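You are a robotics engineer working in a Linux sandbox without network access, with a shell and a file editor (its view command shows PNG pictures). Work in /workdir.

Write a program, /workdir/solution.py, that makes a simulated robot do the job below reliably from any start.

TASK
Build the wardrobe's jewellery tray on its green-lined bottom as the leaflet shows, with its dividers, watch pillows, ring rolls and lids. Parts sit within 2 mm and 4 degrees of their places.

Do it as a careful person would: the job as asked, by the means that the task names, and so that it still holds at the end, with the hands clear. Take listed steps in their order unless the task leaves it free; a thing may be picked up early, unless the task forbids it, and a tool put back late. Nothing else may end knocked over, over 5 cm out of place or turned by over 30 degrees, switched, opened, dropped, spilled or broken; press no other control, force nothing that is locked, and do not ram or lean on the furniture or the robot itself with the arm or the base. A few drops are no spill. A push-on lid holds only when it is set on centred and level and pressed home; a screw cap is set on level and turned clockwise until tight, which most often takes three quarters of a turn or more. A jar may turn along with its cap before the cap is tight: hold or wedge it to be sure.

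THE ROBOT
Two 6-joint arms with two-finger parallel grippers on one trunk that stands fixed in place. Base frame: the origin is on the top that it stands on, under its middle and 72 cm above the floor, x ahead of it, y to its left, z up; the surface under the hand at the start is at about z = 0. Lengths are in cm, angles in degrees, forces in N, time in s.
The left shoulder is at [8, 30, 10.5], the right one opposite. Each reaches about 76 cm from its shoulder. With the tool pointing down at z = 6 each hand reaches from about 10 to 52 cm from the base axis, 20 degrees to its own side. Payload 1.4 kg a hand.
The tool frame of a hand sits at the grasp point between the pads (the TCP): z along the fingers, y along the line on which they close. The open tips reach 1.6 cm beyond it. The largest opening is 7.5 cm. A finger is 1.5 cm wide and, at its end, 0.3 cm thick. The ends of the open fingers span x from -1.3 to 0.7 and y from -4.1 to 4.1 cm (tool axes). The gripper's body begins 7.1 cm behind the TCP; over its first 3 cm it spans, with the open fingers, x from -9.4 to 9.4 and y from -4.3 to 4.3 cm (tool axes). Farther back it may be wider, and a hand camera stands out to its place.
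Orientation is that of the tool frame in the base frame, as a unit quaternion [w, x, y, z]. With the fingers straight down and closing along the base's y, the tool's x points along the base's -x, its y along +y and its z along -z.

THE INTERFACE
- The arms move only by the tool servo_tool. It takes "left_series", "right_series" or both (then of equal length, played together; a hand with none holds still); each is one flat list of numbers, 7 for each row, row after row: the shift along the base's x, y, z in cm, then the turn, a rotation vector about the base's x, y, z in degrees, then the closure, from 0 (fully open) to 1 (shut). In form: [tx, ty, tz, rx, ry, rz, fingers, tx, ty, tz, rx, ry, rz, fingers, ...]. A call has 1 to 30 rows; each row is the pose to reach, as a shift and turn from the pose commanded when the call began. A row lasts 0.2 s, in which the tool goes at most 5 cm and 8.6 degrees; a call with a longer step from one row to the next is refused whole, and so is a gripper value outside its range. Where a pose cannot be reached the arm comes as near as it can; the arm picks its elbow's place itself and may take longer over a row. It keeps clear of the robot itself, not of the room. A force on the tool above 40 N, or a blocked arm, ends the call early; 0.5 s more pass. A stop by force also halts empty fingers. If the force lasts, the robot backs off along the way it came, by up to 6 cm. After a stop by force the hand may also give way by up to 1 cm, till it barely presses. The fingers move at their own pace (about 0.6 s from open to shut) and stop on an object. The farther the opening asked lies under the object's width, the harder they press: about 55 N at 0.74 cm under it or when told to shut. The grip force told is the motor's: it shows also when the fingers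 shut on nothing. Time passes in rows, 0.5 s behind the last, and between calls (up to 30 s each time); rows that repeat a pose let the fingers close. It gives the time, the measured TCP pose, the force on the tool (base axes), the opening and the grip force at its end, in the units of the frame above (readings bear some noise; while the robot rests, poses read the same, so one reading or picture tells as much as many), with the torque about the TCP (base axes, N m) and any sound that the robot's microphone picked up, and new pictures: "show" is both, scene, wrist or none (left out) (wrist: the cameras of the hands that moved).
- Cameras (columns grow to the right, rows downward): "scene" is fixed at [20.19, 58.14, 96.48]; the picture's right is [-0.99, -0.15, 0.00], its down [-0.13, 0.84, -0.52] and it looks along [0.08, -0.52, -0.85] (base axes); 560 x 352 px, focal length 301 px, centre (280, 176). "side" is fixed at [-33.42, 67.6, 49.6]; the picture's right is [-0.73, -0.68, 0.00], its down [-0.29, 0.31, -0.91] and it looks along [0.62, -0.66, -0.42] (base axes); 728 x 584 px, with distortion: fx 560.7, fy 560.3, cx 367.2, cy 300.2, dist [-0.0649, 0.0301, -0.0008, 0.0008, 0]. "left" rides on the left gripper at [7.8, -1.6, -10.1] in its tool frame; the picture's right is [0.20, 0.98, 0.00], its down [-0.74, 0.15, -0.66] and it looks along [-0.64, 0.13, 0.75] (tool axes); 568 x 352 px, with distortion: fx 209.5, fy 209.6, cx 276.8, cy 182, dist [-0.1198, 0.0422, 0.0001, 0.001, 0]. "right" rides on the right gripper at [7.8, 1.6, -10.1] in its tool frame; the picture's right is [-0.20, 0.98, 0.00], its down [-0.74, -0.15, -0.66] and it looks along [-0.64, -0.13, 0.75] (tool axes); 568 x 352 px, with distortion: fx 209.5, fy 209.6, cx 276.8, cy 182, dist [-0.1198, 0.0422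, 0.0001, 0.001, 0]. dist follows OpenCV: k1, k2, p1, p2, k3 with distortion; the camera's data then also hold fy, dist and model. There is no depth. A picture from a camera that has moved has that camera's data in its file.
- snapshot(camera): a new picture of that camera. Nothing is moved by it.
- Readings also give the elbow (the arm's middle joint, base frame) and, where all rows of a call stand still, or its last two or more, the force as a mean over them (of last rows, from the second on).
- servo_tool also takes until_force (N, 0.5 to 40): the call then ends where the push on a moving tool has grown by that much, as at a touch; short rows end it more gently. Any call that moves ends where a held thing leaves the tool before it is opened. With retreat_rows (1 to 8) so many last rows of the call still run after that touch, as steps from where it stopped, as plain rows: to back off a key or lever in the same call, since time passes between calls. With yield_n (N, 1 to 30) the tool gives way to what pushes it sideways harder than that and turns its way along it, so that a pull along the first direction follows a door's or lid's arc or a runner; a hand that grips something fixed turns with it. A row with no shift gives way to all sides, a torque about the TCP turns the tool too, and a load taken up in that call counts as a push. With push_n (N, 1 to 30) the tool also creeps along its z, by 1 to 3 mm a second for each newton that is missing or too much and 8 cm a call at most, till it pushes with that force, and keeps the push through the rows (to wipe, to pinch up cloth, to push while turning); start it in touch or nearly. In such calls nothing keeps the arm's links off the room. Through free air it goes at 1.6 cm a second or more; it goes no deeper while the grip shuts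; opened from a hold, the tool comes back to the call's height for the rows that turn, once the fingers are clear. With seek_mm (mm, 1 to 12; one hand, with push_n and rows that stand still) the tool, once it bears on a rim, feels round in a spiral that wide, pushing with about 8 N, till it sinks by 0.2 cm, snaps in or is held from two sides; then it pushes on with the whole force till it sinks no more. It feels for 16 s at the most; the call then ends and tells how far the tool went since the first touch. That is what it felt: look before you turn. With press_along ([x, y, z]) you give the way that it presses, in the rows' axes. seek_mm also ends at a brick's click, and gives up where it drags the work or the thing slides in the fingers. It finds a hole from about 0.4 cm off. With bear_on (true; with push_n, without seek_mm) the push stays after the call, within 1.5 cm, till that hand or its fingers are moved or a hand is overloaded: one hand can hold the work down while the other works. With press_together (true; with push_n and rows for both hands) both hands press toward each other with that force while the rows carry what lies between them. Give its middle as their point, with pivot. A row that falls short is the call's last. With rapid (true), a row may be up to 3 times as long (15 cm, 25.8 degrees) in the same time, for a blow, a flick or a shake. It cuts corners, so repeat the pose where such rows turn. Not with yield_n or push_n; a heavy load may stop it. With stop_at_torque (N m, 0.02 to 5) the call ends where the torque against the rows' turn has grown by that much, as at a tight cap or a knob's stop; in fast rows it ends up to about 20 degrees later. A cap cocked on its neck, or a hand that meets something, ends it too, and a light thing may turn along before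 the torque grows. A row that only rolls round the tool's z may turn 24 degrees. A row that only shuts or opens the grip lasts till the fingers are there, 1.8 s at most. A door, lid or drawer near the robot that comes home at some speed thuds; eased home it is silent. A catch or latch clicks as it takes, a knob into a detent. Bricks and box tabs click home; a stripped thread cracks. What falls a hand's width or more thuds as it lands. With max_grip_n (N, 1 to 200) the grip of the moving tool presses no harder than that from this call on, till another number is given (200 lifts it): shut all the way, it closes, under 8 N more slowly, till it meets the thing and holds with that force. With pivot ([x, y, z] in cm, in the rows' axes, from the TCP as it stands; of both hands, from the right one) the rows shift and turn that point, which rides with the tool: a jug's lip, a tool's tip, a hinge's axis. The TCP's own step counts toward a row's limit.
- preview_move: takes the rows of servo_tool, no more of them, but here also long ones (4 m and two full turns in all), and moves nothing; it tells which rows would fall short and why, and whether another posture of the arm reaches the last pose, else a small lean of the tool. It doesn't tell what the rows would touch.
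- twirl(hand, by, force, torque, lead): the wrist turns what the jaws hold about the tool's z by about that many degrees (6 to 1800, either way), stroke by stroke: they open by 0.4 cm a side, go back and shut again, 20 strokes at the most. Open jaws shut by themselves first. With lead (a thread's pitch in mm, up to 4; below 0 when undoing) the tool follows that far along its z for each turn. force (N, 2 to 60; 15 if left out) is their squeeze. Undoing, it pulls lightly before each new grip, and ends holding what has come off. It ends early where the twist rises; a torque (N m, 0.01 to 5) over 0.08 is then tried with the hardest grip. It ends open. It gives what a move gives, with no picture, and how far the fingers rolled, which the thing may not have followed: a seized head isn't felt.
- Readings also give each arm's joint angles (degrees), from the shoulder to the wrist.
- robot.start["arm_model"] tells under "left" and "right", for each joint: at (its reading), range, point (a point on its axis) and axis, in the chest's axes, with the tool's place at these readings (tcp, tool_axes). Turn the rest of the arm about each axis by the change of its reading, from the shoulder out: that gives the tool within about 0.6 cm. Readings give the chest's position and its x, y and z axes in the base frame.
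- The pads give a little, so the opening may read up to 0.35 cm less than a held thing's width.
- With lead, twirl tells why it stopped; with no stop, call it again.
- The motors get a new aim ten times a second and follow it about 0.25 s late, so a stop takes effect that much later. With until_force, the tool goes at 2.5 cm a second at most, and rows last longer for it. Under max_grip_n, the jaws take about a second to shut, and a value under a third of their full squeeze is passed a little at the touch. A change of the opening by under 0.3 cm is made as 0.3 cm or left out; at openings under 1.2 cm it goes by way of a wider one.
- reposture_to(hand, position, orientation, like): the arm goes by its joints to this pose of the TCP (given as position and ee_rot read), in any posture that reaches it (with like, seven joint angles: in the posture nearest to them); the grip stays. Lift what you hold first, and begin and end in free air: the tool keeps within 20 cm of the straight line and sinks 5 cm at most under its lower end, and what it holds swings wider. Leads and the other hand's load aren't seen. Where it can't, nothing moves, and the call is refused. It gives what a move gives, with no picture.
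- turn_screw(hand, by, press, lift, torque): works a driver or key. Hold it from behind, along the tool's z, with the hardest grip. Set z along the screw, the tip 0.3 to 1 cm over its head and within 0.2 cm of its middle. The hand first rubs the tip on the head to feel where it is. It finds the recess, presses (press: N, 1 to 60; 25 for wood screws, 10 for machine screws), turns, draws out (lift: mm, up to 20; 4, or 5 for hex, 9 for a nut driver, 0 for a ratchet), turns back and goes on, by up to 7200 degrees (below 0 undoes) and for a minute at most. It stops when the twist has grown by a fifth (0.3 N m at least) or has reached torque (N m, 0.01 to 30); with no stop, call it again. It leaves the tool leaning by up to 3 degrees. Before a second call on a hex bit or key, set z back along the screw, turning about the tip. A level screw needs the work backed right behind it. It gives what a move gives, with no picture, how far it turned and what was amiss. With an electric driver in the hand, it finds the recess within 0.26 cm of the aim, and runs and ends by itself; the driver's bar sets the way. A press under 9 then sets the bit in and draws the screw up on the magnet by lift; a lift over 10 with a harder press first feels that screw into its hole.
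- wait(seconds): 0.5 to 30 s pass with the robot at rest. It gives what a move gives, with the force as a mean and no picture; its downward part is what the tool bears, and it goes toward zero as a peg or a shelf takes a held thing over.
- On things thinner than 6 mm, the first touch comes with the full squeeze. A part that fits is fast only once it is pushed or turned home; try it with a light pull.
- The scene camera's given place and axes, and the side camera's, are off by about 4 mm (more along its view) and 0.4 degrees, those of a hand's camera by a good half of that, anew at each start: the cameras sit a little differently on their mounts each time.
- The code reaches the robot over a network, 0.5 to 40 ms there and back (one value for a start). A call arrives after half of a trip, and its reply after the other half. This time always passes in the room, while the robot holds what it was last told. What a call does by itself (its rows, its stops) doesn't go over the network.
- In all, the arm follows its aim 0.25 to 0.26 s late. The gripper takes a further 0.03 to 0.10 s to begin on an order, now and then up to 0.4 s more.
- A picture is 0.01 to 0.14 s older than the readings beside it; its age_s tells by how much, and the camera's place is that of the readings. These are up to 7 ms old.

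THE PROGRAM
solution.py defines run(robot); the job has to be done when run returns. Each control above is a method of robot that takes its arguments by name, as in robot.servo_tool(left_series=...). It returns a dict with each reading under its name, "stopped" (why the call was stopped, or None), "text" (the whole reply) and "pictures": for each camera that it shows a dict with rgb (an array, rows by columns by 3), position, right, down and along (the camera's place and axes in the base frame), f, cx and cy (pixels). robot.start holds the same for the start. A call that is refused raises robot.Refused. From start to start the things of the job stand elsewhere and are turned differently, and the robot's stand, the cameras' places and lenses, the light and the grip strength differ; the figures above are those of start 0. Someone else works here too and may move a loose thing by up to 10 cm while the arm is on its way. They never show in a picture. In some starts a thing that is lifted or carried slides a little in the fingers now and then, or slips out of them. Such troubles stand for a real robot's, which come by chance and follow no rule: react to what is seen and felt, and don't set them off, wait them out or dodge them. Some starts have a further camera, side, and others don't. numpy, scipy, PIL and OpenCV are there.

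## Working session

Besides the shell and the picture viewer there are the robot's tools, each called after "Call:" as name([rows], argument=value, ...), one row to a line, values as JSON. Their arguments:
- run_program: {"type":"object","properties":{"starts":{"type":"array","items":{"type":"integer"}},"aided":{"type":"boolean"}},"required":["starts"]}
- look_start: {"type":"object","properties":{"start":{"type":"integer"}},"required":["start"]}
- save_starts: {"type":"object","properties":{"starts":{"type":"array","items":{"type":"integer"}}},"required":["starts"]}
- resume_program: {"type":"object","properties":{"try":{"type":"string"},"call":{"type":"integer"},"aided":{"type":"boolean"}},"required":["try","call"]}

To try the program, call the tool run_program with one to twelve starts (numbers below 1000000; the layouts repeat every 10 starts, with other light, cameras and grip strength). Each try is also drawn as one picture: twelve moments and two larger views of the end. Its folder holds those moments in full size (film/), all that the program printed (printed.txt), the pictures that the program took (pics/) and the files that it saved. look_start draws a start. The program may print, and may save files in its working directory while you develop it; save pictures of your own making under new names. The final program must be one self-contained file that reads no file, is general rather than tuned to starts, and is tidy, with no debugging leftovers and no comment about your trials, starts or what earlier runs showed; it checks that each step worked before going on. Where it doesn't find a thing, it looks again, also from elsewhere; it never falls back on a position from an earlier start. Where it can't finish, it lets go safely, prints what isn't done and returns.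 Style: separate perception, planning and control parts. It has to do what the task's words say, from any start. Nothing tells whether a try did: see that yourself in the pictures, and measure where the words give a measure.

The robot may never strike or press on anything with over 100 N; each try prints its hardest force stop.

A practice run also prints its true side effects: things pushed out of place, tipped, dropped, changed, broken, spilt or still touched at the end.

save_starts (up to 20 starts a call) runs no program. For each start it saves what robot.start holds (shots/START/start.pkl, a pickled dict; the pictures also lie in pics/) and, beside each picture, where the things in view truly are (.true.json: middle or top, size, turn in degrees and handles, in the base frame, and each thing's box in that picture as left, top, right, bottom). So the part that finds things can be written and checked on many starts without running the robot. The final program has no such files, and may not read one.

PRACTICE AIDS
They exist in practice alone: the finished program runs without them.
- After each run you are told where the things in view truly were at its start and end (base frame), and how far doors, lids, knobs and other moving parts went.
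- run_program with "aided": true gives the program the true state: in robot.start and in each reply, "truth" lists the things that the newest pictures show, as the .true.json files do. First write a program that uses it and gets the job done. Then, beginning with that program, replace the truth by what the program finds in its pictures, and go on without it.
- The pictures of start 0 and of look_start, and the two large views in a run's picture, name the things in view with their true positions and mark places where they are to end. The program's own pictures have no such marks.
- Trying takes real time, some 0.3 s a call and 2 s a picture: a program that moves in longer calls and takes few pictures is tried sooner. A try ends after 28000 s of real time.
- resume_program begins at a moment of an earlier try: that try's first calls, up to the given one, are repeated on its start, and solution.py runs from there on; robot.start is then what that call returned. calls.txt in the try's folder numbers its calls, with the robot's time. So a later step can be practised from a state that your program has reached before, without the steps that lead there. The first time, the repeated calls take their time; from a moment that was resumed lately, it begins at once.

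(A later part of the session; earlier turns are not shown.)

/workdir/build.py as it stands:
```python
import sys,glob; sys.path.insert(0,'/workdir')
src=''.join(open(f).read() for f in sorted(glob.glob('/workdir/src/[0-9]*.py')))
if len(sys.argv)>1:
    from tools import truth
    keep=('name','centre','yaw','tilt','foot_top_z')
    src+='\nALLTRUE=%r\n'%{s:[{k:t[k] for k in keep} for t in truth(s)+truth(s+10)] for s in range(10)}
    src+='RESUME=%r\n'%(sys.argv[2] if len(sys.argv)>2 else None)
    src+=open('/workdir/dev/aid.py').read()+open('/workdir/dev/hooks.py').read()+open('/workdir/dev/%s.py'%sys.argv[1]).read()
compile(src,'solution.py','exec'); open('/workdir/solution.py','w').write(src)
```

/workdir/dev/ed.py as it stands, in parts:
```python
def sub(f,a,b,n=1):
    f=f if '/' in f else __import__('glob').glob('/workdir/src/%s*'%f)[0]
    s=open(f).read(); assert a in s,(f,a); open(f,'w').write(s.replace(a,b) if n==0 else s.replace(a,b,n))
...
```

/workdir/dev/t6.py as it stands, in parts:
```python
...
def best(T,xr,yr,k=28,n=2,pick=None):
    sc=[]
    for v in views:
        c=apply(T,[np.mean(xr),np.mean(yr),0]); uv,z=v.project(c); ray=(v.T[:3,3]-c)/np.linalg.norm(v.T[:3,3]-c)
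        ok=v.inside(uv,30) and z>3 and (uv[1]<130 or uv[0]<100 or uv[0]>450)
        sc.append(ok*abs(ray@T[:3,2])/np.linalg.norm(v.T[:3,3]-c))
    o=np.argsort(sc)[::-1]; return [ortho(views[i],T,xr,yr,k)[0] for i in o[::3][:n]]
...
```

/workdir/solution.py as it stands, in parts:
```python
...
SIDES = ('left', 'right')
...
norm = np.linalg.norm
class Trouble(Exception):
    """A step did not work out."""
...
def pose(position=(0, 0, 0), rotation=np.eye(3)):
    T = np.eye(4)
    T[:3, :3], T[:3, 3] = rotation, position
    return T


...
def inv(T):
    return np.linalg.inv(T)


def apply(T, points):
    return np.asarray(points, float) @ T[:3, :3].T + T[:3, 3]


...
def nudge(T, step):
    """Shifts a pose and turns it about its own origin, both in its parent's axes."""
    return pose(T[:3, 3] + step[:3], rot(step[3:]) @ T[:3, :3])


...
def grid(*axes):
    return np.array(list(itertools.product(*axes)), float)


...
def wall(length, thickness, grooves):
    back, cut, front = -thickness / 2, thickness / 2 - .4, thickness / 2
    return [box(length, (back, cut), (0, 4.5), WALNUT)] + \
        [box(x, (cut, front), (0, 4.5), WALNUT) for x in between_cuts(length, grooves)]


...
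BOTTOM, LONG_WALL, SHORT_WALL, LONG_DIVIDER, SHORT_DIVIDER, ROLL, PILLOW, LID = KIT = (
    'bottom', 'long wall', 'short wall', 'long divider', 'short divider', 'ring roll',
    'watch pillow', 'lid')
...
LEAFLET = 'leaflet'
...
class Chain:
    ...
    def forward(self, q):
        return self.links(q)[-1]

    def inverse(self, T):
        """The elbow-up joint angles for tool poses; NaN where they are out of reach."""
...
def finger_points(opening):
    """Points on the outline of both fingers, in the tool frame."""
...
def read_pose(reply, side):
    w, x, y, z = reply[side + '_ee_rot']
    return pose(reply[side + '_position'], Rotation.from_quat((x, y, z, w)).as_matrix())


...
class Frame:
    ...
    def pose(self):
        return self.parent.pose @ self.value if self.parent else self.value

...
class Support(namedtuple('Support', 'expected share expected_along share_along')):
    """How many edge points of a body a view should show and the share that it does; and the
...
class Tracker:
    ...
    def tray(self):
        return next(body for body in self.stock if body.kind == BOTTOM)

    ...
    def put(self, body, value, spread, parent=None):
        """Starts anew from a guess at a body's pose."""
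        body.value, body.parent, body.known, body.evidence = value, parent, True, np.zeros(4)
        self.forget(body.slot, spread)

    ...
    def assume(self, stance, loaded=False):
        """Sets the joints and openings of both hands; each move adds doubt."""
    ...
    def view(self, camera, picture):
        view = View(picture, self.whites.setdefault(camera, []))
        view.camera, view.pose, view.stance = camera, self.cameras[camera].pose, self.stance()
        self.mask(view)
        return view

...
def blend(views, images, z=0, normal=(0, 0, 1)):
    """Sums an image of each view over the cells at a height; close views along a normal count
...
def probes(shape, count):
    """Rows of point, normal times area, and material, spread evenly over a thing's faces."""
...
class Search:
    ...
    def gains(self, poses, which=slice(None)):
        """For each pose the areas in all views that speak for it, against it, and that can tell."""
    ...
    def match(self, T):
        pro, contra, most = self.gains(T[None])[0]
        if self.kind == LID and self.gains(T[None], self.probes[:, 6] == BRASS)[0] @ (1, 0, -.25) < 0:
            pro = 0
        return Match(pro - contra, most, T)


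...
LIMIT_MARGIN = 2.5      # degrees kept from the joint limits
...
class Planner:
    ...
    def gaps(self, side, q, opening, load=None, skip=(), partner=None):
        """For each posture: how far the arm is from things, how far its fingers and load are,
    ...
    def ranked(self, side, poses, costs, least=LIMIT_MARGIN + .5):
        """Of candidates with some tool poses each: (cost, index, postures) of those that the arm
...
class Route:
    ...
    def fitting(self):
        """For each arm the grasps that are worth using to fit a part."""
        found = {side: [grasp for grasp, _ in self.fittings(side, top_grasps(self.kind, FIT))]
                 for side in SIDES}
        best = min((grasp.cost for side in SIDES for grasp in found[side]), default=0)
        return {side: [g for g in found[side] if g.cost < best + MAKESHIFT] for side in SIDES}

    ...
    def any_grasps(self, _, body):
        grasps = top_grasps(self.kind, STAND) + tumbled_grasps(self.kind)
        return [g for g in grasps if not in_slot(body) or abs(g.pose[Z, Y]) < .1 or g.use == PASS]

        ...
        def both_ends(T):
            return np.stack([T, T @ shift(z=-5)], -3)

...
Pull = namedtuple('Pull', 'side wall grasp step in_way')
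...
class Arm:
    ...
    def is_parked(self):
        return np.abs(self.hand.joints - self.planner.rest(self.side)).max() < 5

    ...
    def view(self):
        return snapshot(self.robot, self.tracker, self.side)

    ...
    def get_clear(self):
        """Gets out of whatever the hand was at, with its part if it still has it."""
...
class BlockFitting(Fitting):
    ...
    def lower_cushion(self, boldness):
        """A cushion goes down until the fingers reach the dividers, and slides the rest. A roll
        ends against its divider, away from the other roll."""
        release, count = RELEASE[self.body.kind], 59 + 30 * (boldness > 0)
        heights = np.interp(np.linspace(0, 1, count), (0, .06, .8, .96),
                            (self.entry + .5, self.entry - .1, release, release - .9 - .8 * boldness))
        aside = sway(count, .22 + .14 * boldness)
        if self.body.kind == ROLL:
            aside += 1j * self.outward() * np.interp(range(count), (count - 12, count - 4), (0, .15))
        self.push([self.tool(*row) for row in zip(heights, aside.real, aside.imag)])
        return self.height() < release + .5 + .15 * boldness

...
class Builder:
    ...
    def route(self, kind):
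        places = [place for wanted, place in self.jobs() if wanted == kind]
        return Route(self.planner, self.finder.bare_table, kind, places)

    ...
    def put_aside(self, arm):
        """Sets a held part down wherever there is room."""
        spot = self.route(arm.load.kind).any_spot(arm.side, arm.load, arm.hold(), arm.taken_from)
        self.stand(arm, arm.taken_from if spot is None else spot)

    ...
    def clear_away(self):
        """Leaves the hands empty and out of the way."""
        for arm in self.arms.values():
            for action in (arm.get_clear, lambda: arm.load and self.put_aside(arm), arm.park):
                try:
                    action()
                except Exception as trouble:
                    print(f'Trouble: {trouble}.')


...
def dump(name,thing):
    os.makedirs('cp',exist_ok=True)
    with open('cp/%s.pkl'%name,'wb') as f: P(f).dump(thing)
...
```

```bash
cd /workdir; cat dev/ed.py; awk 'length>100 {print FILENAME":"FNR":"length": "$0}' src/*.py
```

```text
def sub(f,a,b,n=1):
    f=f if '/' in f else __import__('glob').glob('/workdir/src/%s*'%f)[0]
    s=open(f).read(); assert a in s,(f,a); open(f,'w').write(s.replace(a,b) if n==0 else s.replace(a,b,n))
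def span(f,a,z,b):
    """replace from marker a up to (not including) marker z"""
    f=f if '/' in f else __import__('glob').glob('/workdir/src/%s*'%f)[0]
    s=open(f).read(); i=s.index(a); j=s.index(z,i+1) if z else len(s); open(f,'w').write(s[:i]+b+s[j:])
src/35_tracker.py:121:101:     return Support(*[v for w in (worth, along) for v in (w.sum(), w @ edges.met / (w.sum() + 1e-9))])
src/35_tracker.py:263:103:         self.assume({side: (hand.chain.inverse(read_pose(reply, side)), reply[side + '_gripper_width'])
src/40_finder.py:56:103:         light, seen = cv2.split(cv2.GaussianBlur(blend(views, images, z, (-.77, 0, .64)), (0, 0), 1.5))
src/40_finder.py:58:103:         spots = grid(width * ((np.arange(len(row)) + .5) / len(row) - .5), [.837 * z - depth / 2], [0])
src/40_finder.py:61:101:             sums[:, index] += values @ row, values.sum(1) / ink.size, (values ** 2).sum(1) / ink.size
src/40_finder.py:81:101:                           np.tile(faces[axis] / number * normal, (number, 1)), material][thing == 0])
src/40_finder.py:121:103:         u, v = np.moveaxis((np.clip(uv, 0, self.view.size - 2) / self.STRIDE + .25).astype(int), -1, 0)
src/40_finder.py:138:104:             self.probes = self.probes[(self.probes[:, Z] > shape.high[Z] - 1) | (self.probes[:, 5] > 0)]
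src/40_finder.py:151:101:             total[near] += (area[:, None] @ witness.gain(points[near], rows[:, 6].astype(int)))[:, 0]
src/40_finder.py:187:102:         if self.kind == LID and self.gains(T[None], self.probes[:, 6] == BRASS)[0] @ (1, 0, -.25) < 0:
src/40_finder.py:275:103:             poses += [tray.pose @ place for tray in self.tracker.all(BOTTOM) for place in PLACES[kind]]
src/40_finder.py:295:107:         if match.gain < max(least, .4 * match.most) or self.overlaps(search.shape, match.pose, search.how):
src/40_finder.py:311:101:             uneven = .2 if best.kind == BOTTOM else {SEATED: .03, AT_REST: .1, TUMBLED: .6}[best.how]
src/40_finder.py:319:105:                         search.match(old.pose).gain < old.gain - .1 * old.most for old in found[search]):
src/40_finder.py:337:102:             self.tracker.put(next(b for b in self.tracker.stock if b.kind == LEAFLET), T, np.zeros(6))
src/50_planner.py:43:102:         points = finger_points(opening) if load is None else np.vstack([finger_points(opening), load])
src/50_planner.py:112:105:         return sorted(ways, key=lambda way: norm(np.diff(way.T).T * (1, 1, 1, .6, .6, .4), axis=1).sum())
src/50_planner.py:161:105:         fine = (tools[:, Z, 3] > lowest) & (hand.chain.margin(q) > LIMIT_MARGIN) & (np.abs(q[:, 0]) < 95)
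src/55_route.py:51:102:         return face_grasps(kind, top, width, 1.7 if kind == ROLL else 1.95, use, offsets, leans=leans)
src/55_route.py:61:107:     offsets = [(x, abs(abs(x) - 4.5) / 6) for x in (0, 2, -2, 4.5, -4.5, 8, -8) if abs(x) < length / 2 - 1]
src/55_route.py:75:102:     return grasp._replace(pose=nudge(grasp.pose, np.r_[0, 0, 0, np.degrees(np.cross(closing, axis))]))
src/55_route.py:128:103:         for cost, i, q in self.planner.ranked(side, tools, np.array([grasp.cost for grasp in grasps])):
src/55_route.py:222:105:             self.kind == LID or abs(g.pose[X, 3] - grasp.pose[X, 3]) > min(5.5, self.shape.size[X] / 4))]
src/55_route.py:225:103:                                (18, -14, 11, -180, -100, -20), (40, 14, 24, 180, 100, 20), (3000, 6))])
src/55_route.py:231:104:         options = [(cost + more, i, q, k, q2) for cost, i, q in given for more, k, q2 in planner.ranked(
src/55_route.py:239:102:                     and planner.gaps(taker, q2, grasps[k].opening, None, (body,), giver).min() > 1.5 \
src/55_route.py:240:101:                     and planner.gaps(side, q, grasp.opening, apply(inv(grasp.pose), self.shape.skin),
src/55_route.py:268:104:             free = any(next(route.picks(side, body, passed[-1], route.any_grasps(side, body), .8), None)
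src/55_route.py:309:106:             grasps = [g._replace(cost=g.cost + norm(np.cross((wall.pose @ g.pose - home)[:3, 3], step)[Z])
src/55_route.py:313:102:             options += [Pull(side, wall, grasp, step, in_way) for grasp in itertools.islice(picks, 1)]
src/60_arm.py:55:101:         for T in self.hand.chain.forward(np.clip(postures, *(self.hand.chain.limits + (.2, -.2)).T)):
src/60_arm.py:68:103:                 raise Trouble(f'the {self.side} arm was stopped: {reply["stopped"] or "out of reach"}')
src/60_arm.py:109:101:         swings = np.linspace(*(.7, .4) if touching else (1, .25), len(q)) * (-1) ** np.arange(len(q))
src/65_fitting.py:119:102:         """In grooves the near end is kept against the back of its own, so that the far end clears."""
src/65_fitting.py:177:102:                             (self.entry + .5, self.entry - .1, release, release - .9 - .8 * boldness))
src/65_fitting.py:180:101:             aside += 1j * self.outward() * np.interp(range(count), (count - 12, count - 4), (0, .15))
src/65_fitting.py:186:111:         heights = np.interp(np.linspace(0, 1, 56), (0, .15, .3, .85, 1), (self.entry + .5, 1.1, .85, -.2, -.6))
src/70_job.py:234:101:         options = [(grasp.cost + 3 * arm.is_parked(), side, grasp) for side, arm in self.arms.items()
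src/70_job.py:287:102:             while drawn < norm(step) + 5 and (rest := norm(step) - (tray.middle - origin) @ way) > .4:
src/70_job.py:346:101:                 self.troubles, self.setbacks, self.upset = self.troubles + 1, self.setbacks + 1, True
```

```bash
cd /workdir; python build.py; cp solution.py tmp/before.py; cat > tmp/wrap.py <<'EOF'
exec(open('dev/ed.py').read())
def w(f,a,b,indent): sub(f,a+' '+b,a+'\n'+' '*indent+b)
def w0(f,a,b,indent): sub(f,a+b,a+'\n'+' '*indent+b)
w('35',"return Support(*[v for w in (worth, along)","for v in (w.sum(), w @",21)
w('35',"self.assume({side: (hand.chain.inverse(read_pose(reply, side)),","reply[side",28)
w('40',"cv2.GaussianBlur(blend(views, images, z, (-.77, 0, .64)),","(0, 0), 1.5",49)
w('40',"spots = grid(width * ((np.arange(len(row)) + .5) / len(row) - .5),","[.837",21)
sub('40',"sums[:, index] += values @ row, values.sum(1) / ink.size, (values ** 2).sum(1) / ink.size","sums[:, index] += (values @ row, values.sum(1) / ink.size,\n                               (values ** 2).sum(1) / ink.size)")
w('40',"np.tile(faces[axis] / number * normal, (number, 1)),","material]",26)
w0('40',"u, v = np.moveaxis(","(np.clip(uv, 0, self.view.size - 2)",12)
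w('40',"self.probes[(self.probes[:, Z] > shape.high[Z] - 1)","| (self",38)
w('40',"total[near] += (area[:, None]","@ witness",28)
sub('40',"if self.kind == LID and self.gains(T[None], self.probes","if self.kind == LID \\\n                and self.gains(T[None], self.probes")
w('40',"poses += [tray.pose @ place","for tray in",22)
sub('40',"if match.gain < max(least, .4 * match.most) or self","if match.gain < max(least, .4 * match.most) \\\n                or self")
sub('40',"uneven = .2 if best.kind == BOTTOM else {","uneven = .2 if best.kind == BOTTOM else \\\n                {")
w('40',"search.match(old.pose).gain < old.gain - .1 * old.most","for old in",24)
w('40',"self.tracker.put(next(b for b in self.tracker.stock if b.kind == LEAFLET), T,","np.zeros",29)
sub('50',"points = finger_points(opening) if load is None else np","points = finger_points(opening) if load is None else \\\n            np")
w('50',"key=lambda way: norm(np.diff(way.T).T * (1, 1, 1, .6, .6, .4),","axis=1",49)
sub('50',"> LIMIT_MARGIN) & (np.abs(q[:, 0]) < 95)","> LIMIT_MARGIN) \\\n            & (np.abs(q[:, 0]) < 95)")
w('55',"1.7 if kind == ROLL else 1.95, use, offsets,","leans=leans",27)
w('55',"offsets = [(x, abs(abs(x) - 4.5) / 6)","for x in",15)
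w0('55',"return grasp._replace(","pose=nudge(grasp.pose",8)
w('55',"self.planner.ranked(side, tools,","np.array([grasp.cost",46)
w('55',"            self.kind == LID","or abs(g.pose[X, 3] - grasp",12)
w('55',"(18, -14, 11, -180, -100, -20), (40, 14, 24, 180, 100, 20),","(3000, 6)",31)
sub('55',"""        options = [(cost + more, i, q, k, q2) for cost, i, q in given for more, k, q2 in planner.ranked(
            taker, both_ends(offers[i] @ np.array([g.pose for g in grasps])),
            np.array([g.cost for g in grasps]), 8)[:8]]""","""        options = [(cost + more, i, q, k, q2) for cost, i, q in given
                   for more, k, q2 in planner.ranked(
                       taker, both_ends(offers[i] @ np.array([g.pose for g in grasps])),
                       np.array([g.cost for g in grasps]), 8)[:8]]""")
w('55',"and planner.gaps(taker, q2, grasps[k].opening, None, (body,),","giver)",37)
sub('55',"""planner.gaps(side, q, grasp.opening, apply(inv(grasp.pose), self.shape.skin),
                                     (body,)).min() > 3""","""planner.gaps(side, q, grasp.opening,
                                     apply(inv(grasp.pose), self.shape.skin), (body,)).min() > 3""")
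sub('55',"""route.any_grasps(side, body), .8), None)
                       for side in SIDES)""","""route.any_grasps(side, body), .8),
                            None) for side in SIDES)""")
sub('55',"""            grasps = [g._replace(cost=g.cost + norm(np.cross((wall.pose @ g.pose - home)[:3, 3], step)[Z])
                                 / norm(step)) for g in grasps if abs(g.pose[Z, Y]) < .1""","""            grasps = [g._replace(cost=g.cost + norm(np.cross((wall.pose @ g.pose - home)[:3, 3],
                                                             step)[Z]) / norm(step))
                      for g in grasps if abs(g.pose[Z, Y]) < .1""")
w('55',"options += [Pull(side, wall, grasp, step, in_way)","for grasp in",24)
w0('60',"for T in self.hand.chain.forward(","np.clip(postures",16)
sub('60',"""raise Trouble(f'the {self.side} arm was stopped: {reply["stopped"] or "out of reach"}')""","""raise Trouble(f'the {self.side} arm was stopped: '
                              f'{reply["stopped"] or "out of reach"}')""")
sub('60',"len(q)) * (-1) ** np.arange(len(q))","len(q)) \\\n            * (-1) ** np.arange(len(q))")
sub('65',"(0, .06, .8, .96),\n                            (self.entry + .5, self.entry - .1, release, release","(0, .06, .8, .96),\n                            (self.entry + .5, self.entry - .1, release,\n                             release")
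w('65',"np.interp(range(count), (count - 12, count - 4),","(0, .15)",53)
w('65',"(0, .15, .3, .85, 1),","(self.entry + .5, 1.1",28)
sub('70',"""        options = [(grasp.cost + 3 * arm.is_parked(), side, grasp) for side, arm in self.arms.items()
                   for grasp in route.fitting[side][:1]]""","""        options = [(grasp.cost + 3 * arm.is_parked(), side, grasp)
                   for side, arm in self.arms.items() for grasp in route.fitting[side][:1]]""")
sub('70',"while drawn < norm(step) + 5 and (rest","while drawn < norm(step) + 5 \\\n                    and (rest")
EOF
python tmp/wrap.py && python build.py && python -c "
import ast
print('same tree:', ast.dump(ast.parse(open('tmp/before.py').read()))==ast.dump(ast.parse(open('solution.py').read())))"
python - <<'EOF'
exec(open('dev/ed.py').read())
sub('65','"""In grooves the near end is kept against the back of its own, so that the far end clears."""','"""In grooves the near end is kept against the back of its own, for the far end to clear."""')
sub('70',"""                self.troubles, self.setbacks, self.upset = self.troubles + 1, self.setbacks + 1, True
""","""                self.troubles += 1
                self.setbacks += 1
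                self.upset = True
""")
sub('70',"""            for action in (arm.get_clear, lambda: arm.load and self.put_aside(arm), arm.park):
""","""            for action in (lambda: self.upset and arm.get_clear(),
                           lambda: arm.load and self.put_aside(arm), arm.park):
""")
EOF
python build.py; awk 'length>100 {print FILENAME":"FNR":"length": "$0}' solution.py; wc -l solution.py; python -m pyflakes solution.py 2>&1 | head; grep -nE "open\(|pickle|import os|import sys|truth|DEV|print\(" solution.py
```

```text
same tree: True
2819 solution.py
python3.13: No module named pyflakes
1809:    def is_open(self):
2002:                        if not Route(planner, None, kind, [place], 9).is_open()), None)
2777:        elif not self.route(kind).is_open():
2796:                print(f'Trouble: {trouble}.')
2811:                    print(f'Trouble: {trouble}.')
2819:    print(f'Not in place: {", ".join(undone)}.' if undone else 'The tray is built.')
```

Call:
run_program(starts=[140,141,142,143,144,145,146,147,148,149], aided=false)

```text
start 140: the program ran to its end; ended at 1199 s after 502 calls; force stops 0; side effects: none; picture: runs/037_start140/film.png
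truly, at the start (base frame, cm): lined tray bottom middle [24.9, -1.6, 1.2], turned -160.0 degrees; long tray wall middle [22.2, 34.3, 3.2], turned -83.0 degrees; short tray wall middle [27.6, -24.2, 3.2], turned -179.0 degrees; long divider middle [31.1, 35.4, 2.7], turned -83.0 degrees; short divider middle [27.7, -33.2, 2.7], turned 1.0 degrees; watch pillow middle [55.3, 31.2, 1.9], turned -100.0 degrees; ring roll middle [29.1, -53.5, 1.6], turned -97.0 degrees; cell lid middle [42.7, -24.0, 1.3], turned -95.0 degrees; long tray wall middle [26.6, 34.9, 3.2], turned 97.0 degrees; short tray wall middle [27.6, -28.7, 3.2], turned 1.0 degrees; long divider middle [35.6, 36.0, 2.7], turned -83.0 degrees; short divider middle [27.7, -37.7, 2.7], turned 1.0 degrees; watch pillow middle [53.1, 7.4, 1.9], turned 46.0 degrees; ring roll middle [34.7, -51.8, 1.6], turned -85.0 degrees; cell lid middle [41.3, -45.9, 1.3], turned 100.0 degrees; long board holder middle [28.9, 35.1, 1.1], turned -83.0 degrees
truly, at the end (base frame, cm): lined tray bottom middle [24.8, -1.6, 1.2], turned -160.0 degrees; long tray wall middle [21.7, 6.8, 3.5], turned -160.0 degrees; short tray wall middle [13.2, -5.9, 3.5], turned -69.0 degrees; long divider middle [25.8, -4.3, 3.0], turned -160.0 degrees; short divider middle [28.8, -0.1, 3.0], turned 110.0 degrees; ring roll middle [25.2, -2.8, 2.8], turned 20.0 degrees; cell lid middle [26.8, -7.0, 5.5], turned -159.0 degrees; long tray wall middle [28.0, -9.9, 3.5], turned 20.0 degrees; short tray wall middle [36.4, 2.8, 3.5], turned 110.0 degrees; long divider middle [23.8, 1.2, 3.0], turned -160.0 degrees; short divider middle [20.9, -3.0, 3.0], turned 111.0 degrees; watch pillow middle [32.6, 1.3, 3.1], turned 20.0 degrees; ring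 roll middle [24.4, -0.4, 2.8], turned 20.0 degrees; cell lid middle [22.7, 3.8, 5.5], turned -160.0 degrees; long board holder middle [28.8, 35.1, 1.1], turned -83.0 degrees; short board holder middle [27.7, -31.0, 1.1], turned -89.0 degrees
Trouble: a long wall does not sit in its place.
Trouble: a long wall does not sit in its place.
The tray is built.

start 141: the program ran to its end; ended at 1184 s after 484 calls; force stops 0; side effects: none; picture: runs/037_start141/film.png
truly, at the start (base frame, cm): lined tray bottom middle [32.5, -9.0, 1.2], turned -176.0 degrees; long tray wall middle [24.7, 20.0, 3.2], turned -97.0 degrees; short tray wall middle [30.7, -38.5, 3.2], turned 177.0 degrees; long divider middle [33.6, 18.9, 2.7], turned -97.0 degrees; short divider middle [30.3, -47.5, 2.7], turned -3.0 degrees; watch pillow middle [59.2, 19.2, 1.9], turned 81.0 degrees; ring roll middle [12.1, -47.8, 1.6], turned -161.0 degrees; cell lid middle [45.0, -41.1, 1.3], turned -83.0 degrees; long tray wall middle [12.0, 5.3, 2.3], turned 72.0 degrees; short tray wall middle [30.5, -43.0, 3.2], turned -3.0 degrees; long divider middle [38.1, 18.3, 2.7], turned -97.0 degrees; short divider middle [30.1, -52.0, 2.7], turned -3.0 degrees; watch pillow middle [57.3, 7.8, 1.9], turned -148.0 degrees; ring roll middle [13.1, -59.1, 1.6], turned -105.0 degrees; cell lid middle [25.4, -68.8, 1.3], turned 177.0 degrees; long board holder middle [31.4, 19.1, 1.1], turned -97.0 degrees
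truly, at the end (base frame, cm): lined tray bottom middle [32.5, -9.0, 1.2], turned -176.0 degrees; long tray wall middle [33.1, -17.9, 3.5], turned 4.0 degrees; short tray wall middle [20.1, -9.9, 3.5], turned -86.0 degrees; long divider middle [32.3, -6.1, 3.0], turned 4.0 degrees; short divider middle [28.3, -9.3, 3.0], turned 94.0 degrees; watch pillow middle [40.7, -8.6, 3.1], turned 4.0 degrees; ring roll middle [32.6, -10.3, 2.8], turned 5.0 degrees; cell lid middle [32.9, -14.8, 5.5], turned 5.0 degrees; long tray wall middle [31.9, -0.1, 3.5], turned -176.0 degrees; short tray wall middle [44.9, -8.2, 3.5], turned 94.0 degrees; long divider middle [32.7, -11.9, 3.0], turned 4.0 degrees; short divider middle [36.7, -8.7, 3.0], turned 94.0 degrees; watch pillow middle [24.4, -9.6, 3.1], turned -176.0 degrees; ring roll middle [32.4, -7.7, 2.8], turned 4.0 degrees; cell lid middle [32.0, -3.2, 5.5], turned -176.0 degrees; short board holder middle [30.4, -45.1, 1.1], turned -92.0 degrees
The tray is built.

start 142: the program ran to its end; ended at 1163 s after 476 calls; force stops 0; side effects: none; picture: runs/037_start142/film.png
truly, at the start (base frame, cm): lined tray bottom middle [31.7, 13.2, 1.2], turned -93.0 degrees; long tray wall middle [15.1, 46.5, 2.3], turned -77.0 degrees; short tray wall middle [26.5, -7.1, 3.2], turned 180.0 degrees; long divider middle [36.6, 50.1, 2.7], turned -89.0 degrees; short divider middle [26.5, -16.1, 2.7], turned 0.0 degrees; watch pillow middle [62.9, 34.3, 1.9], turned 74.0 degrees; ring roll middle [12.5, 10.3, 1.6], turned -11.0 degrees; cell lid middle [55.6, 21.5, 1.3], turned -67.0 degrees; long tray wall middle [32.1, 50.0, 3.2], turned 91.0 degrees; short tray wall middle [26.5, -11.6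, 3.2], turned 0.0 degrees; long divider middle [41.1, 50.2, 2.7], turned -89.0 degrees; short divider middle [26.5, -20.6, 2.7], turned 0.0 degrees; watch pillow middle [47.8, 32.7, 1.9], turned -19.0 degrees; ring roll middle [20.8, -29.8, 1.6], turned -95.0 degrees; cell lid middle [57.0, 9.9, 1.3], turned 91.0 degrees; long board holder middle [34.4, 50.0, 1.1], turned -89.0 degrees
truly, at the end (base frame, cm): lined tray bottom middle [31.7, 13.2, 1.2], turned -93.0 degrees; long tray wall middle [40.6, 12.7, 3.5], turned 87.0 degrees; short tray wall middle [32.4, 25.6, 3.5], turned 177.0 degrees; long divider middle [28.8, 13.4, 3.0], turned 87.0 degrees; short divider middle [32.0, 17.4, 3.0], turned 177.0 degrees; watch pillow middle [31.3, 5.1, 3.1], turned 87.0 degrees; ring roll middle [30.5, 13.2, 2.8], turned -93.0 degrees; cell lid middle [37.5, 12.9, 5.5], turned -93.0 degrees; long tray wall middle [22.8, 13.8, 3.5], turned -93.0 degrees; short tray wall middle [31.0, 0.9, 3.5], turned -3.0 degrees; long divider middle [34.6, 13.1, 3.0], turned 87.0 degrees; short divider middle [31.5, 9.1, 3.0], turned -3.0 degrees; watch pillow middle [32.2, 21.5, 3.1], turned 86.0 degrees; ring roll middle [33.0, 13.3, 2.8], turned -93.0 degrees; cell lid middle [25.9, 13.5, 5.5], turned 87.0 degrees; long board holder middle [34.4, 50.0, 1.1], turned -88.0 degrees
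truly, parts that move: brown sample box right back ear turns from 90 (shut) to 0 (open) degrees: 0 at the start, 0 to 0 on the way, 0 at the end
The tray is built.

start 143: the program ran to its end; ended at 1111 s after 463 calls; force stops 0; side effects: none; picture: runs/037_start143/film.png
truly, at the start (base frame, cm): lined tray bottom middle [28.9, -22.8, 1.2], turned -91.0 degrees; long tray wall middle [55.6, 9.7, 2.3], turned -87.0 degrees; short tray wall middle [22.4, -45.0, 3.2], turned -171.0 degrees; long divider middle [19.7, 9.1, 2.7], turned -102.0 degrees; short divider middle [23.8, -53.9, 2.7], turned 9.0 degrees; watch pillow middle [41.3, 14.2, 1.9], turned 116.0 degrees; ring roll middle [3.1, -48.2, 1.6], turned -49.0 degrees; cell lid middle [47.7, -25.2, 1.3], turned 75.0 degrees; long tray wall middle [15.3, 10.1, 3.2], turned 78.0 degrees; short tray wall middle [23.1, -49.5, 3.2], turned 9.0 degrees; long divider middle [24.1, 8.2, 2.7], turned -102.0 degrees; short divider middle [24.5, -58.3, 2.7], turned 9.0 degrees; watch pillow middle [4.6, -10.7, 1.9], turned 170.0 degrees; ring roll middle [24.2, -71.1, 1.6], turned -33.0 degrees; cell lid middle [37.6, -45.4, 1.3], turned -86.0 degrees; short board holder middle [23.5, -51.7, 1.1], turned -81.0 degrees
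truly, at the end (base frame, cm): lined tray bottom middle [28.9, -22.9, 1.2], turned -91.0 degrees; long tray wall middle [20.0, -22.8, 3.5], turned -91.0 degrees; short tray wall middle [29.0, -10.5, 3.5], turned 179.0 degrees; long divider middle [31.8, -23.0, 3.0], turned -91.0 degrees; short divider middle [28.9, -18.7, 3.0], turned -1.0 degrees; watch pillow middle [28.8, -31.2, 3.1], turned -91.0 degrees; ring roll middle [30.2, -22.9, 2.8], turned 89.0 degrees; cell lid middle [23.1, -22.8, 5.5], turned 90.0 degrees; long tray wall middle [37.8, -23.1, 3.5], turned 89.0 degrees; short tray wall middle [28.7, -35.3, 3.5], turned -1.0 degrees; long divider middle [26.0, -22.9, 3.0], turned -91.0 degrees; short divider middle [28.8, -27.1, 3.0], turned -1.0 degrees; watch pillow middle [29.0, -14.6, 3.1], turned -91.0 degrees; ring roll middle [27.6, -22.9, 2.8], turned 89.0 degrees; cell lid middle [34.6, -23.0, 5.5], turned -90.0 degrees; short board holder middle [23.4, -51.6, 1.1], turned -81.0 degrees
truly, parts that move: brown sample box right side turns from 90 (shut) to 0 (open) degrees: 0 at the start, 0 to 0 on the way, 0 at the end
The tray is built.

start 144: the program ran to its end; ended at 1576 s after 679 calls; force stops 0; side effects: none; picture: runs/037_start144/film.png
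truly, at the start (base frame, cm): lined tray bottom middle [48.2, 24.6, 1.2], turned -169.0 degrees; long tray wall middle [14.0, 55.0, 3.2], turned -85.0 degrees; short tray wall middle [30.7, 2.2, 3.2], turned 176.0 degrees; long divider middle [23.0, 55.7, 2.7], turned -85.0 degrees; short divider middle [30.0, -6.7, 2.7], turned -4.0 degrees; watch pillow middle [37.9, 64.1, 1.9], turned 127.0 degrees; ring roll middle [28.4, -19.5, 1.6], turned 148.0 degrees; cell lid middle [14.1, 1.4, 1.3], turned 105.0 degrees; long tray wall middle [18.5, 55.3, 3.2], turned 95.0 degrees; short tray wall middle [30.3, -2.2, 3.2], turned -4.0 degrees; long divider middle [27.5, 56.1, 2.7], turned -85.0 degrees; short divider middle [29.7, -11.2, 2.7], turned -4.0 degrees; watch pillow middle [15.2, 19.8, 1.9], turned 97.0 degrees; ring roll middle [31.5, -27.4, 1.6], turned 20.0 degrees; cell lid middle [42.8, -10.1, 1.3], turned -93.0 degrees; leaflet middle [59.9, -10.0, 11.8], turned -90.0 degrees
truly, at the end (base frame, cm): lined tray bottom middle [40.5, 22.4, 1.2], turned -171.0 degrees; long tray wall middle [39.1, 31.2, 3.5], turned -171.0 degrees; short tray wall middle [52.7, 24.3, 3.5], turned 99.0 degrees; long divider middle [40.9, 19.5, 3.0], turned -171.0 degrees; short divider middle [36.3, 21.8, 3.0], turned -81.0 degrees; watch pillow middle [32.3, 21.2, 3.1], turned -172.0 degrees; ring roll middle [40.3, 23.7, 2.8], turned -172.0 degrees; cell lid middle [39.5, 28.1, 5.5], turned -171.0 degrees; long tray wall middle [41.8, 13.6, 3.5], turned 9.0 degrees; short tray wall middle [28.2, 20.6, 3.5], turned -81.0 degrees; long divider middle [40.0, 25.3, 3.0], turned -171.0 degrees; short divider middle [44.6, 23.0, 3.0], turned -81.0 degrees; watch pillow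 middle [48.7, 23.6, 3.1], turned -171.0 degrees; ring roll middle [40.7, 21.1, 2.8], turned -171.0 degrees; cell lid middle [41.4, 16.6, 5.5], turned 9.0 degrees; long board holder middle [22.8, 55.6, 1.1], turned -85.0 degrees
Trouble: the bottom is not where it was.
Trouble: the left arm was stopped: stopped in row 4 (left hand): the held thing left the tool; the commanded pose is now the measured one.
Trouble: the fingers missed the long divider.
The tray is built.

start 145: the program ran to its end; ended at 1244 s after 508 calls; force stops 0; side effects: none; picture: runs/037_start145/film.png
truly, at the start (base frame, cm): lined tray bottom middle [31.9, 22.5, 1.2], turned -91.0 degrees; long tray wall middle [22.3, 54.4, 3.2], turned -87.0 degrees; short tray wall middle [36.0, -2.6, 3.2], turned 154.0 degrees; long divider middle [31.2, 54.9, 2.7], turned -87.0 degrees; short divider middle [32.0, -10.7, 2.7], turned -26.0 degrees; watch pillow middle [56.2, 55.5, 1.9], turned -123.0 degrees; ring roll middle [16.1, 16.5, 1.6], turned -71.0 degrees; cell lid middle [54.0, 25.8, 1.3], turned 145.0 degrees; long tray wall middle [5.8, 53.2, 2.3], turned 45.0 degrees; short tray wall middle [34.0, -6.6, 3.2], turned -26.0 degrees; long divider middle [35.7, 55.1, 2.7], turned -87.0 degrees; short divider middle [30.1, -14.7, 2.7], turned -26.0 degrees; watch pillow middle [53.5, 35.9, 1.9], turned -76.0 degrees; ring roll middle [21.2, -26.4, 1.6], turned 171.0 degrees; cell lid middle [41.5, -28.6, 1.3], turned 71.0 degrees; short board holder middle [33.0, -8.6, 1.1], turned -116.0 degrees
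truly, at the end (base frame, cm): lined tray bottom middle [32.0, 22.5, 1.2], turned -91.0 degrees; long tray wall middle [40.9, 22.4, 3.5], turned 89.0 degrees; short tray wall middle [32.1, 34.9, 3.5], turned 179.0 degrees; long divider middle [34.8, 22.4, 3.0], turned 89.0 degrees; short divider middle [32.0, 26.7, 3.0], turned -1.0 degrees; watch pillow middle [31.8, 14.3, 3.1], turned 89.0 degrees; ring roll middle [33.2, 22.5, 2.8], turned -91.0 degrees; cell lid middle [26.2, 22.5, 5.5], turned 89.0 degrees; long tray wall middle [23.0, 22.6, 3.5], turned -91.0 degrees; short tray wall middle [31.8, 10.1, 3.5], turned -1.0 degrees; long divider middle [29.0, 22.5, 3.0], turned 89.0 degrees; short divider middle [31.9, 18.3, 3.0], turned -1.0 degrees; watch pillow middle [32.1, 30.6, 3.1], turned -91.0 degrees; ring roll middle [30.7, 22.4, 2.8], turned 89.0 degrees; cell lid middle [37.7, 22.5, 5.5], turned -91.0 degrees; long board holder middle [28.9, 54.7, 1.1], turned -87.0 degrees
The tray is built.

start 146: the program ran to its end; ended at 1295 s after 532 calls; force stops 0; side effects: none; picture: runs/037_start146/film.png
truly, at the start (base frame, cm): lined tray bottom middle [33.1, 22.5, 1.2], turned -90.0 degrees; long tray wall middle [4.0, 63.7, 0.6], turned -107.0 degrees; short tray wall middle [18.2, -0.2, 3.2], turned -162.0 degrees; long divider middle [17.1, 53.4, 2.7], turned -113.0 degrees; short divider middle [20.9, -8.8, 2.7], turned 18.0 degrees; watch pillow middle [51.7, 55.1, 1.9], turned 94.0 degrees; ring roll middle [7.6, 14.4, 1.6], turned -151.0 degrees; cell lid middle [44.7, 2.5, 1.3], turned -92.0 degrees; long tray wall middle [13.0, 55.2, 3.2], turned 67.0 degrees; short tray wall middle [19.6, -4.5, 3.2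], turned 18.0 degrees; long divider middle [21.3, 51.7, 2.7], turned -113.0 degrees; short divider middle [22.3, -13.1, 2.7], turned 18.0 degrees; watch pillow middle [49.8, 42.2, 1.9], turned 2.0 degrees; ring roll middle [40.4, -23.4, 1.6], turned -69.0 degrees; cell lid middle [36.0, -8.7, 1.3], turned -77.0 degrees; short board holder middle [20.2, -6.7, 1.1], turned -72.0 degrees
truly, at the end (base frame, cm): lined tray bottom middle [33.1, 22.5, 1.2], turned -90.0 degrees; long tray wall middle [42.0, 22.5, 3.5], turned 90.0 degrees; short tray wall middle [33.1, 34.9, 3.5], turned 180.0 degrees; long divider middle [35.9, 22.5, 3.0], turned 90.0 degrees; short divider middle [33.0, 26.7, 3.0], turned 180.0 degrees; watch pillow middle [33.1, 30.7, 3.1], turned 90.0 degrees; ring roll middle [34.4, 22.4, 2.8], turned -90.0 degrees; cell lid middle [27.2, 22.5, 5.5], turned -90.0 degrees; long tray wall middle [24.2, 22.5, 3.5], turned -90.0 degrees; short tray wall middle [33.0, 10.1, 3.5], turned 0.0 degrees; long divider middle [30.1, 22.5, 3.0], turned 90.0 degrees; short divider middle [33.0, 18.3, 3.0], turned 180.0 degrees; watch pillow middle [33.1, 14.3, 3.1], turned -89.0 degrees; ring roll middle [31.8, 22.5, 2.8], turned 90.0 degrees; cell lid middle [38.8, 22.5, 5.5], turned 90.0 degrees; long board holder middle [15.2, 54.2, 1.1], turned -112.0 degrees
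The tray is built.

start 147: the program ran to its end; ended at 1225 s after 532 calls; force stops 0; side effects: none; picture: runs/037_start147/film.png
truly, at the start (base frame, cm): lined tray bottom middle [40.6, 27.2, 1.2], turned 5.0 degrees; long tray wall middle [24.4, 55.3, 3.2], turned -91.0 degrees; short tray wall middle [30.1, 2.6, 3.2], turned -177.0 degrees; long divider middle [33.4, 55.2, 2.7], turned -91.0 degrees; short divider middle [30.5, -6.4, 2.7], turned 3.0 degrees; watch pillow middle [47.4, 43.9, 1.9], turned -162.0 degrees; ring roll middle [12.5, 7.3, 1.6], turned -129.0 degrees; cell lid middle [43.5, 3.0, 1.3], turned -90.0 degrees; long tray wall middle [4.4, 46.9, 2.3], turned 143.0 degrees; short tray wall middle [30.3, -1.9, 3.2], turned 3.0 degrees; long divider middle [37.9, 55.1, 2.7], turned -91.0 degrees; short divider middle [30.7, -10.9, 2.7], turned 3.0 degrees; watch pillow middle [57.0, 56.4, 1.9], turned -31.0 degrees; ring roll middle [28.3, -30.1, 1.6], turned -122.0 degrees; cell lid middle [34.6, -21.2, 1.3], turned -179.0 degrees; long board holder middle [31.2, 55.2, 1.1], turned -91.0 degrees
truly, at the end (base frame, cm): lined tray bottom middle [38.2, 25.7, 1.2], turned 6.0 degrees; long tray wall middle [37.2, 34.5, 3.5], turned -174.0 degrees; short tray wall middle [25.8, 24.4, 3.5], turned -84.0 degrees; long divider middle [37.8, 28.6, 3.0], turned -174.0 degrees; short divider middle [34.0, 25.3, 3.0], turned -84.0 degrees; watch pillow middle [30.1, 24.8, 3.1], turned -174.0 degrees; ring roll middle [38.1, 27.0, 2.8], turned 6.0 degrees; cell lid middle [37.6, 31.5, 5.5], turned -174.0 degrees; long tray wall middle [39.1, 16.8, 3.5], turned 6.0 degrees; short tray wall middle [50.5, 27.0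, 3.5], turned 96.0 degrees; long divider middle [38.5, 22.8, 3.0], turned -174.0 degrees; short divider middle [42.3, 26.2, 3.0], turned -84.0 degrees; watch pillow middle [46.3, 26.5, 3.1], turned 7.0 degrees; ring roll middle [38.4, 24.4, 2.8], turned 6.0 degrees; cell lid middle [38.8, 19.9, 5.5], turned -174.0 degrees; long board holder middle [31.1, 55.2, 1.1], turned -91.0 degrees
The tray is built.

start 148: the program ran to its end; ended at 1506 s after 613 calls; force stops 0; side effects: none; picture: runs/037_start148/film.png
truly, at the start (base frame, cm): lined tray bottom middle [26.5, 22.7, 1.2], turned 86.0 degrees; long tray wall middle [8.7, 52.5, 2.3], turned 55.0 degrees; short tray wall middle [25.9, 2.3, 3.2], turned -176.0 degrees; long divider middle [31.0, 56.9, 2.7], turned -98.0 degrees; short divider middle [26.4, -6.7, 2.7], turned 4.0 degrees; watch pillow middle [43.2, 55.2, 1.9], turned -92.0 degrees; ring roll middle [30.9, -23.0, 1.6], turned -39.0 degrees; cell lid middle [43.5, 3.0, 1.3], turned -90.0 degrees; long tray wall middle [53.4, 37.3, 2.3], turned 96.0 degrees; short tray wall middle [26.2, -2.2, 3.2], turned 4.0 degrees; long divider middle [35.4, 56.2, 2.7], turned -98.0 degrees; short divider middle [26.7, -11.2, 2.7], turned 4.0 degrees; watch pillow middle [60.9, 51.3, 1.9], turned -114.0 degrees; ring roll middle [41.9, -28.8, 1.6], turned -38.0 degrees; cell lid middle [43.4, -10.5, 1.3], turned -96.0 degrees; long board holder middle [28.7, 57.2, 1.1], turned -98.0 degrees
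truly, at the end (base frame, cm): lined tray bottom middle [26.5, 22.8, 1.2], turned 86.0 degrees; long tray wall middle [35.4, 22.1, 3.5], turned 86.0 degrees; short tray wall middle [27.4, 35.2, 3.5], turned 176.0 degrees; long divider middle [29.4, 22.6, 3.0], turned 86.0 degrees; short divider middle [26.2, 18.6, 3.0], turned -4.0 degrees; watch pillow middle [25.9, 14.6, 3.1], turned 86.0 degrees; ring roll middle [27.8, 22.7, 2.8], turned 86.0 degrees; cell lid middle [32.3, 22.3, 5.5], turned -94.0 degrees; long tray wall middle [17.6, 23.4, 3.5], turned -94.0 degrees; short tray wall middle [25.6, 10.4, 3.5], turned -4.0 degrees; long divider middle [23.6, 23.0, 3.0], turned 86.0 degrees; short divider middle [26.8, 27.0, 3.0], turned 176.0 degrees; watch pillow middle [27.1, 31.0, 3.1], turned -93.0 degrees; ring roll middle [25.2, 22.9, 2.8], turned 86.0 degrees; cell lid middle [20.7, 23.2, 5.5], turned -94.0 degrees; long board holder middle [28.7, 57.2, 1.1], turned -98.0 degrees
truly, parts that move: brown sample box right back ear turns from 90 (shut) to 0 (open) degrees: 0 at the start, 0 to 0 on the way, 0 at the end
Trouble: the watch pillow is not where it was.
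Trouble: the lid does not go in.
Trouble: the lid has shifted in the fingers.
The tray is built.

start 149: the program ran to its end; ended at 1307 s after 554 calls; force stops 0; side effects: none; picture: runs/037_start149/film.png
truly, at the start (base frame, cm): lined tray bottom middle [29.0, 20.0, 1.2], turned 10.0 degrees; long tray wall middle [18.8, 54.4, 3.2], turned -86.0 degrees; short tray wall middle [23.7, -7.1, 3.2], turned 158.0 degrees; long divider middle [27.8, 55.1, 2.7], turned -86.0 degrees; short divider middle [20.2, -15.4, 2.7], turned -22.0 degrees; watch pillow middle [44.2, 57.1, 1.9], turned 3.0 degrees; ring roll middle [23.7, -33.7, 1.6], turned -156.0 degrees; cell lid middle [38.7, -2.1, 1.3], turned -90.0 degrees; long tray wall middle [1.6, 49.1, 2.3], turned 73.0 degrees; short tray wall middle [21.9, -11.2, 3.2], turned -22.0 degrees; long divider middle [32.3, 55.4, 2.7], turned -86.0 degrees; short divider middle [18.5, -19.6, 2.7], turned -22.0 degrees; watch pillow middle [49.4, 38.7, 1.9], turned 69.0 degrees; ring roll middle [36.7, -23.7, 1.6], turned 46.0 degrees; cell lid middle [38.6, -12.0, 1.3], turned -92.0 degrees; leaflet middle [56.3, -17.4, 11.8], turned -93.0 degrees
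truly, at the end (base frame, cm): lined tray bottom middle [28.9, 20.0, 1.2], turned 10.0 degrees; long tray wall middle [30.5, 11.2, 3.5], turned 10.0 degrees; short tray wall middle [41.1, 22.2, 3.5], turned 100.0 degrees; long divider middle [29.5, 17.1, 3.0], turned -170.0 degrees; short divider middle [24.8, 19.2, 3.0], turned -80.0 degrees; watch pillow middle [37.0, 21.4, 3.1], turned 12.0 degrees; ring roll middle [28.7, 21.2, 2.8], turned 10.0 degrees; cell lid middle [27.9, 25.7, 5.5], turned -170.0 degrees; long tray wall middle [27.3, 28.7, 3.5], turned -170.0 degrees; short tray wall middle [16.7, 17.7, 3.5], turned -80.0 degrees; long divider middle [28.4, 22.8, 3.0], turned -170.0 degrees; short divider middle [33.1, 20.7, 3.0], turned -80.0 degrees; watch pillow middle [20.8, 18.4, 3.1], turned 10.0 degrees; ring roll middle [29.1, 18.6, 2.8], turned -170.0 degrees; cell lid middle [29.9, 14.3, 5.5], turned 11.0 degrees; long board holder middle [25.5, 54.9, 1.1], turned -86.0 degrees
Trouble: the ring roll is not where it was.
The tray is built.
```

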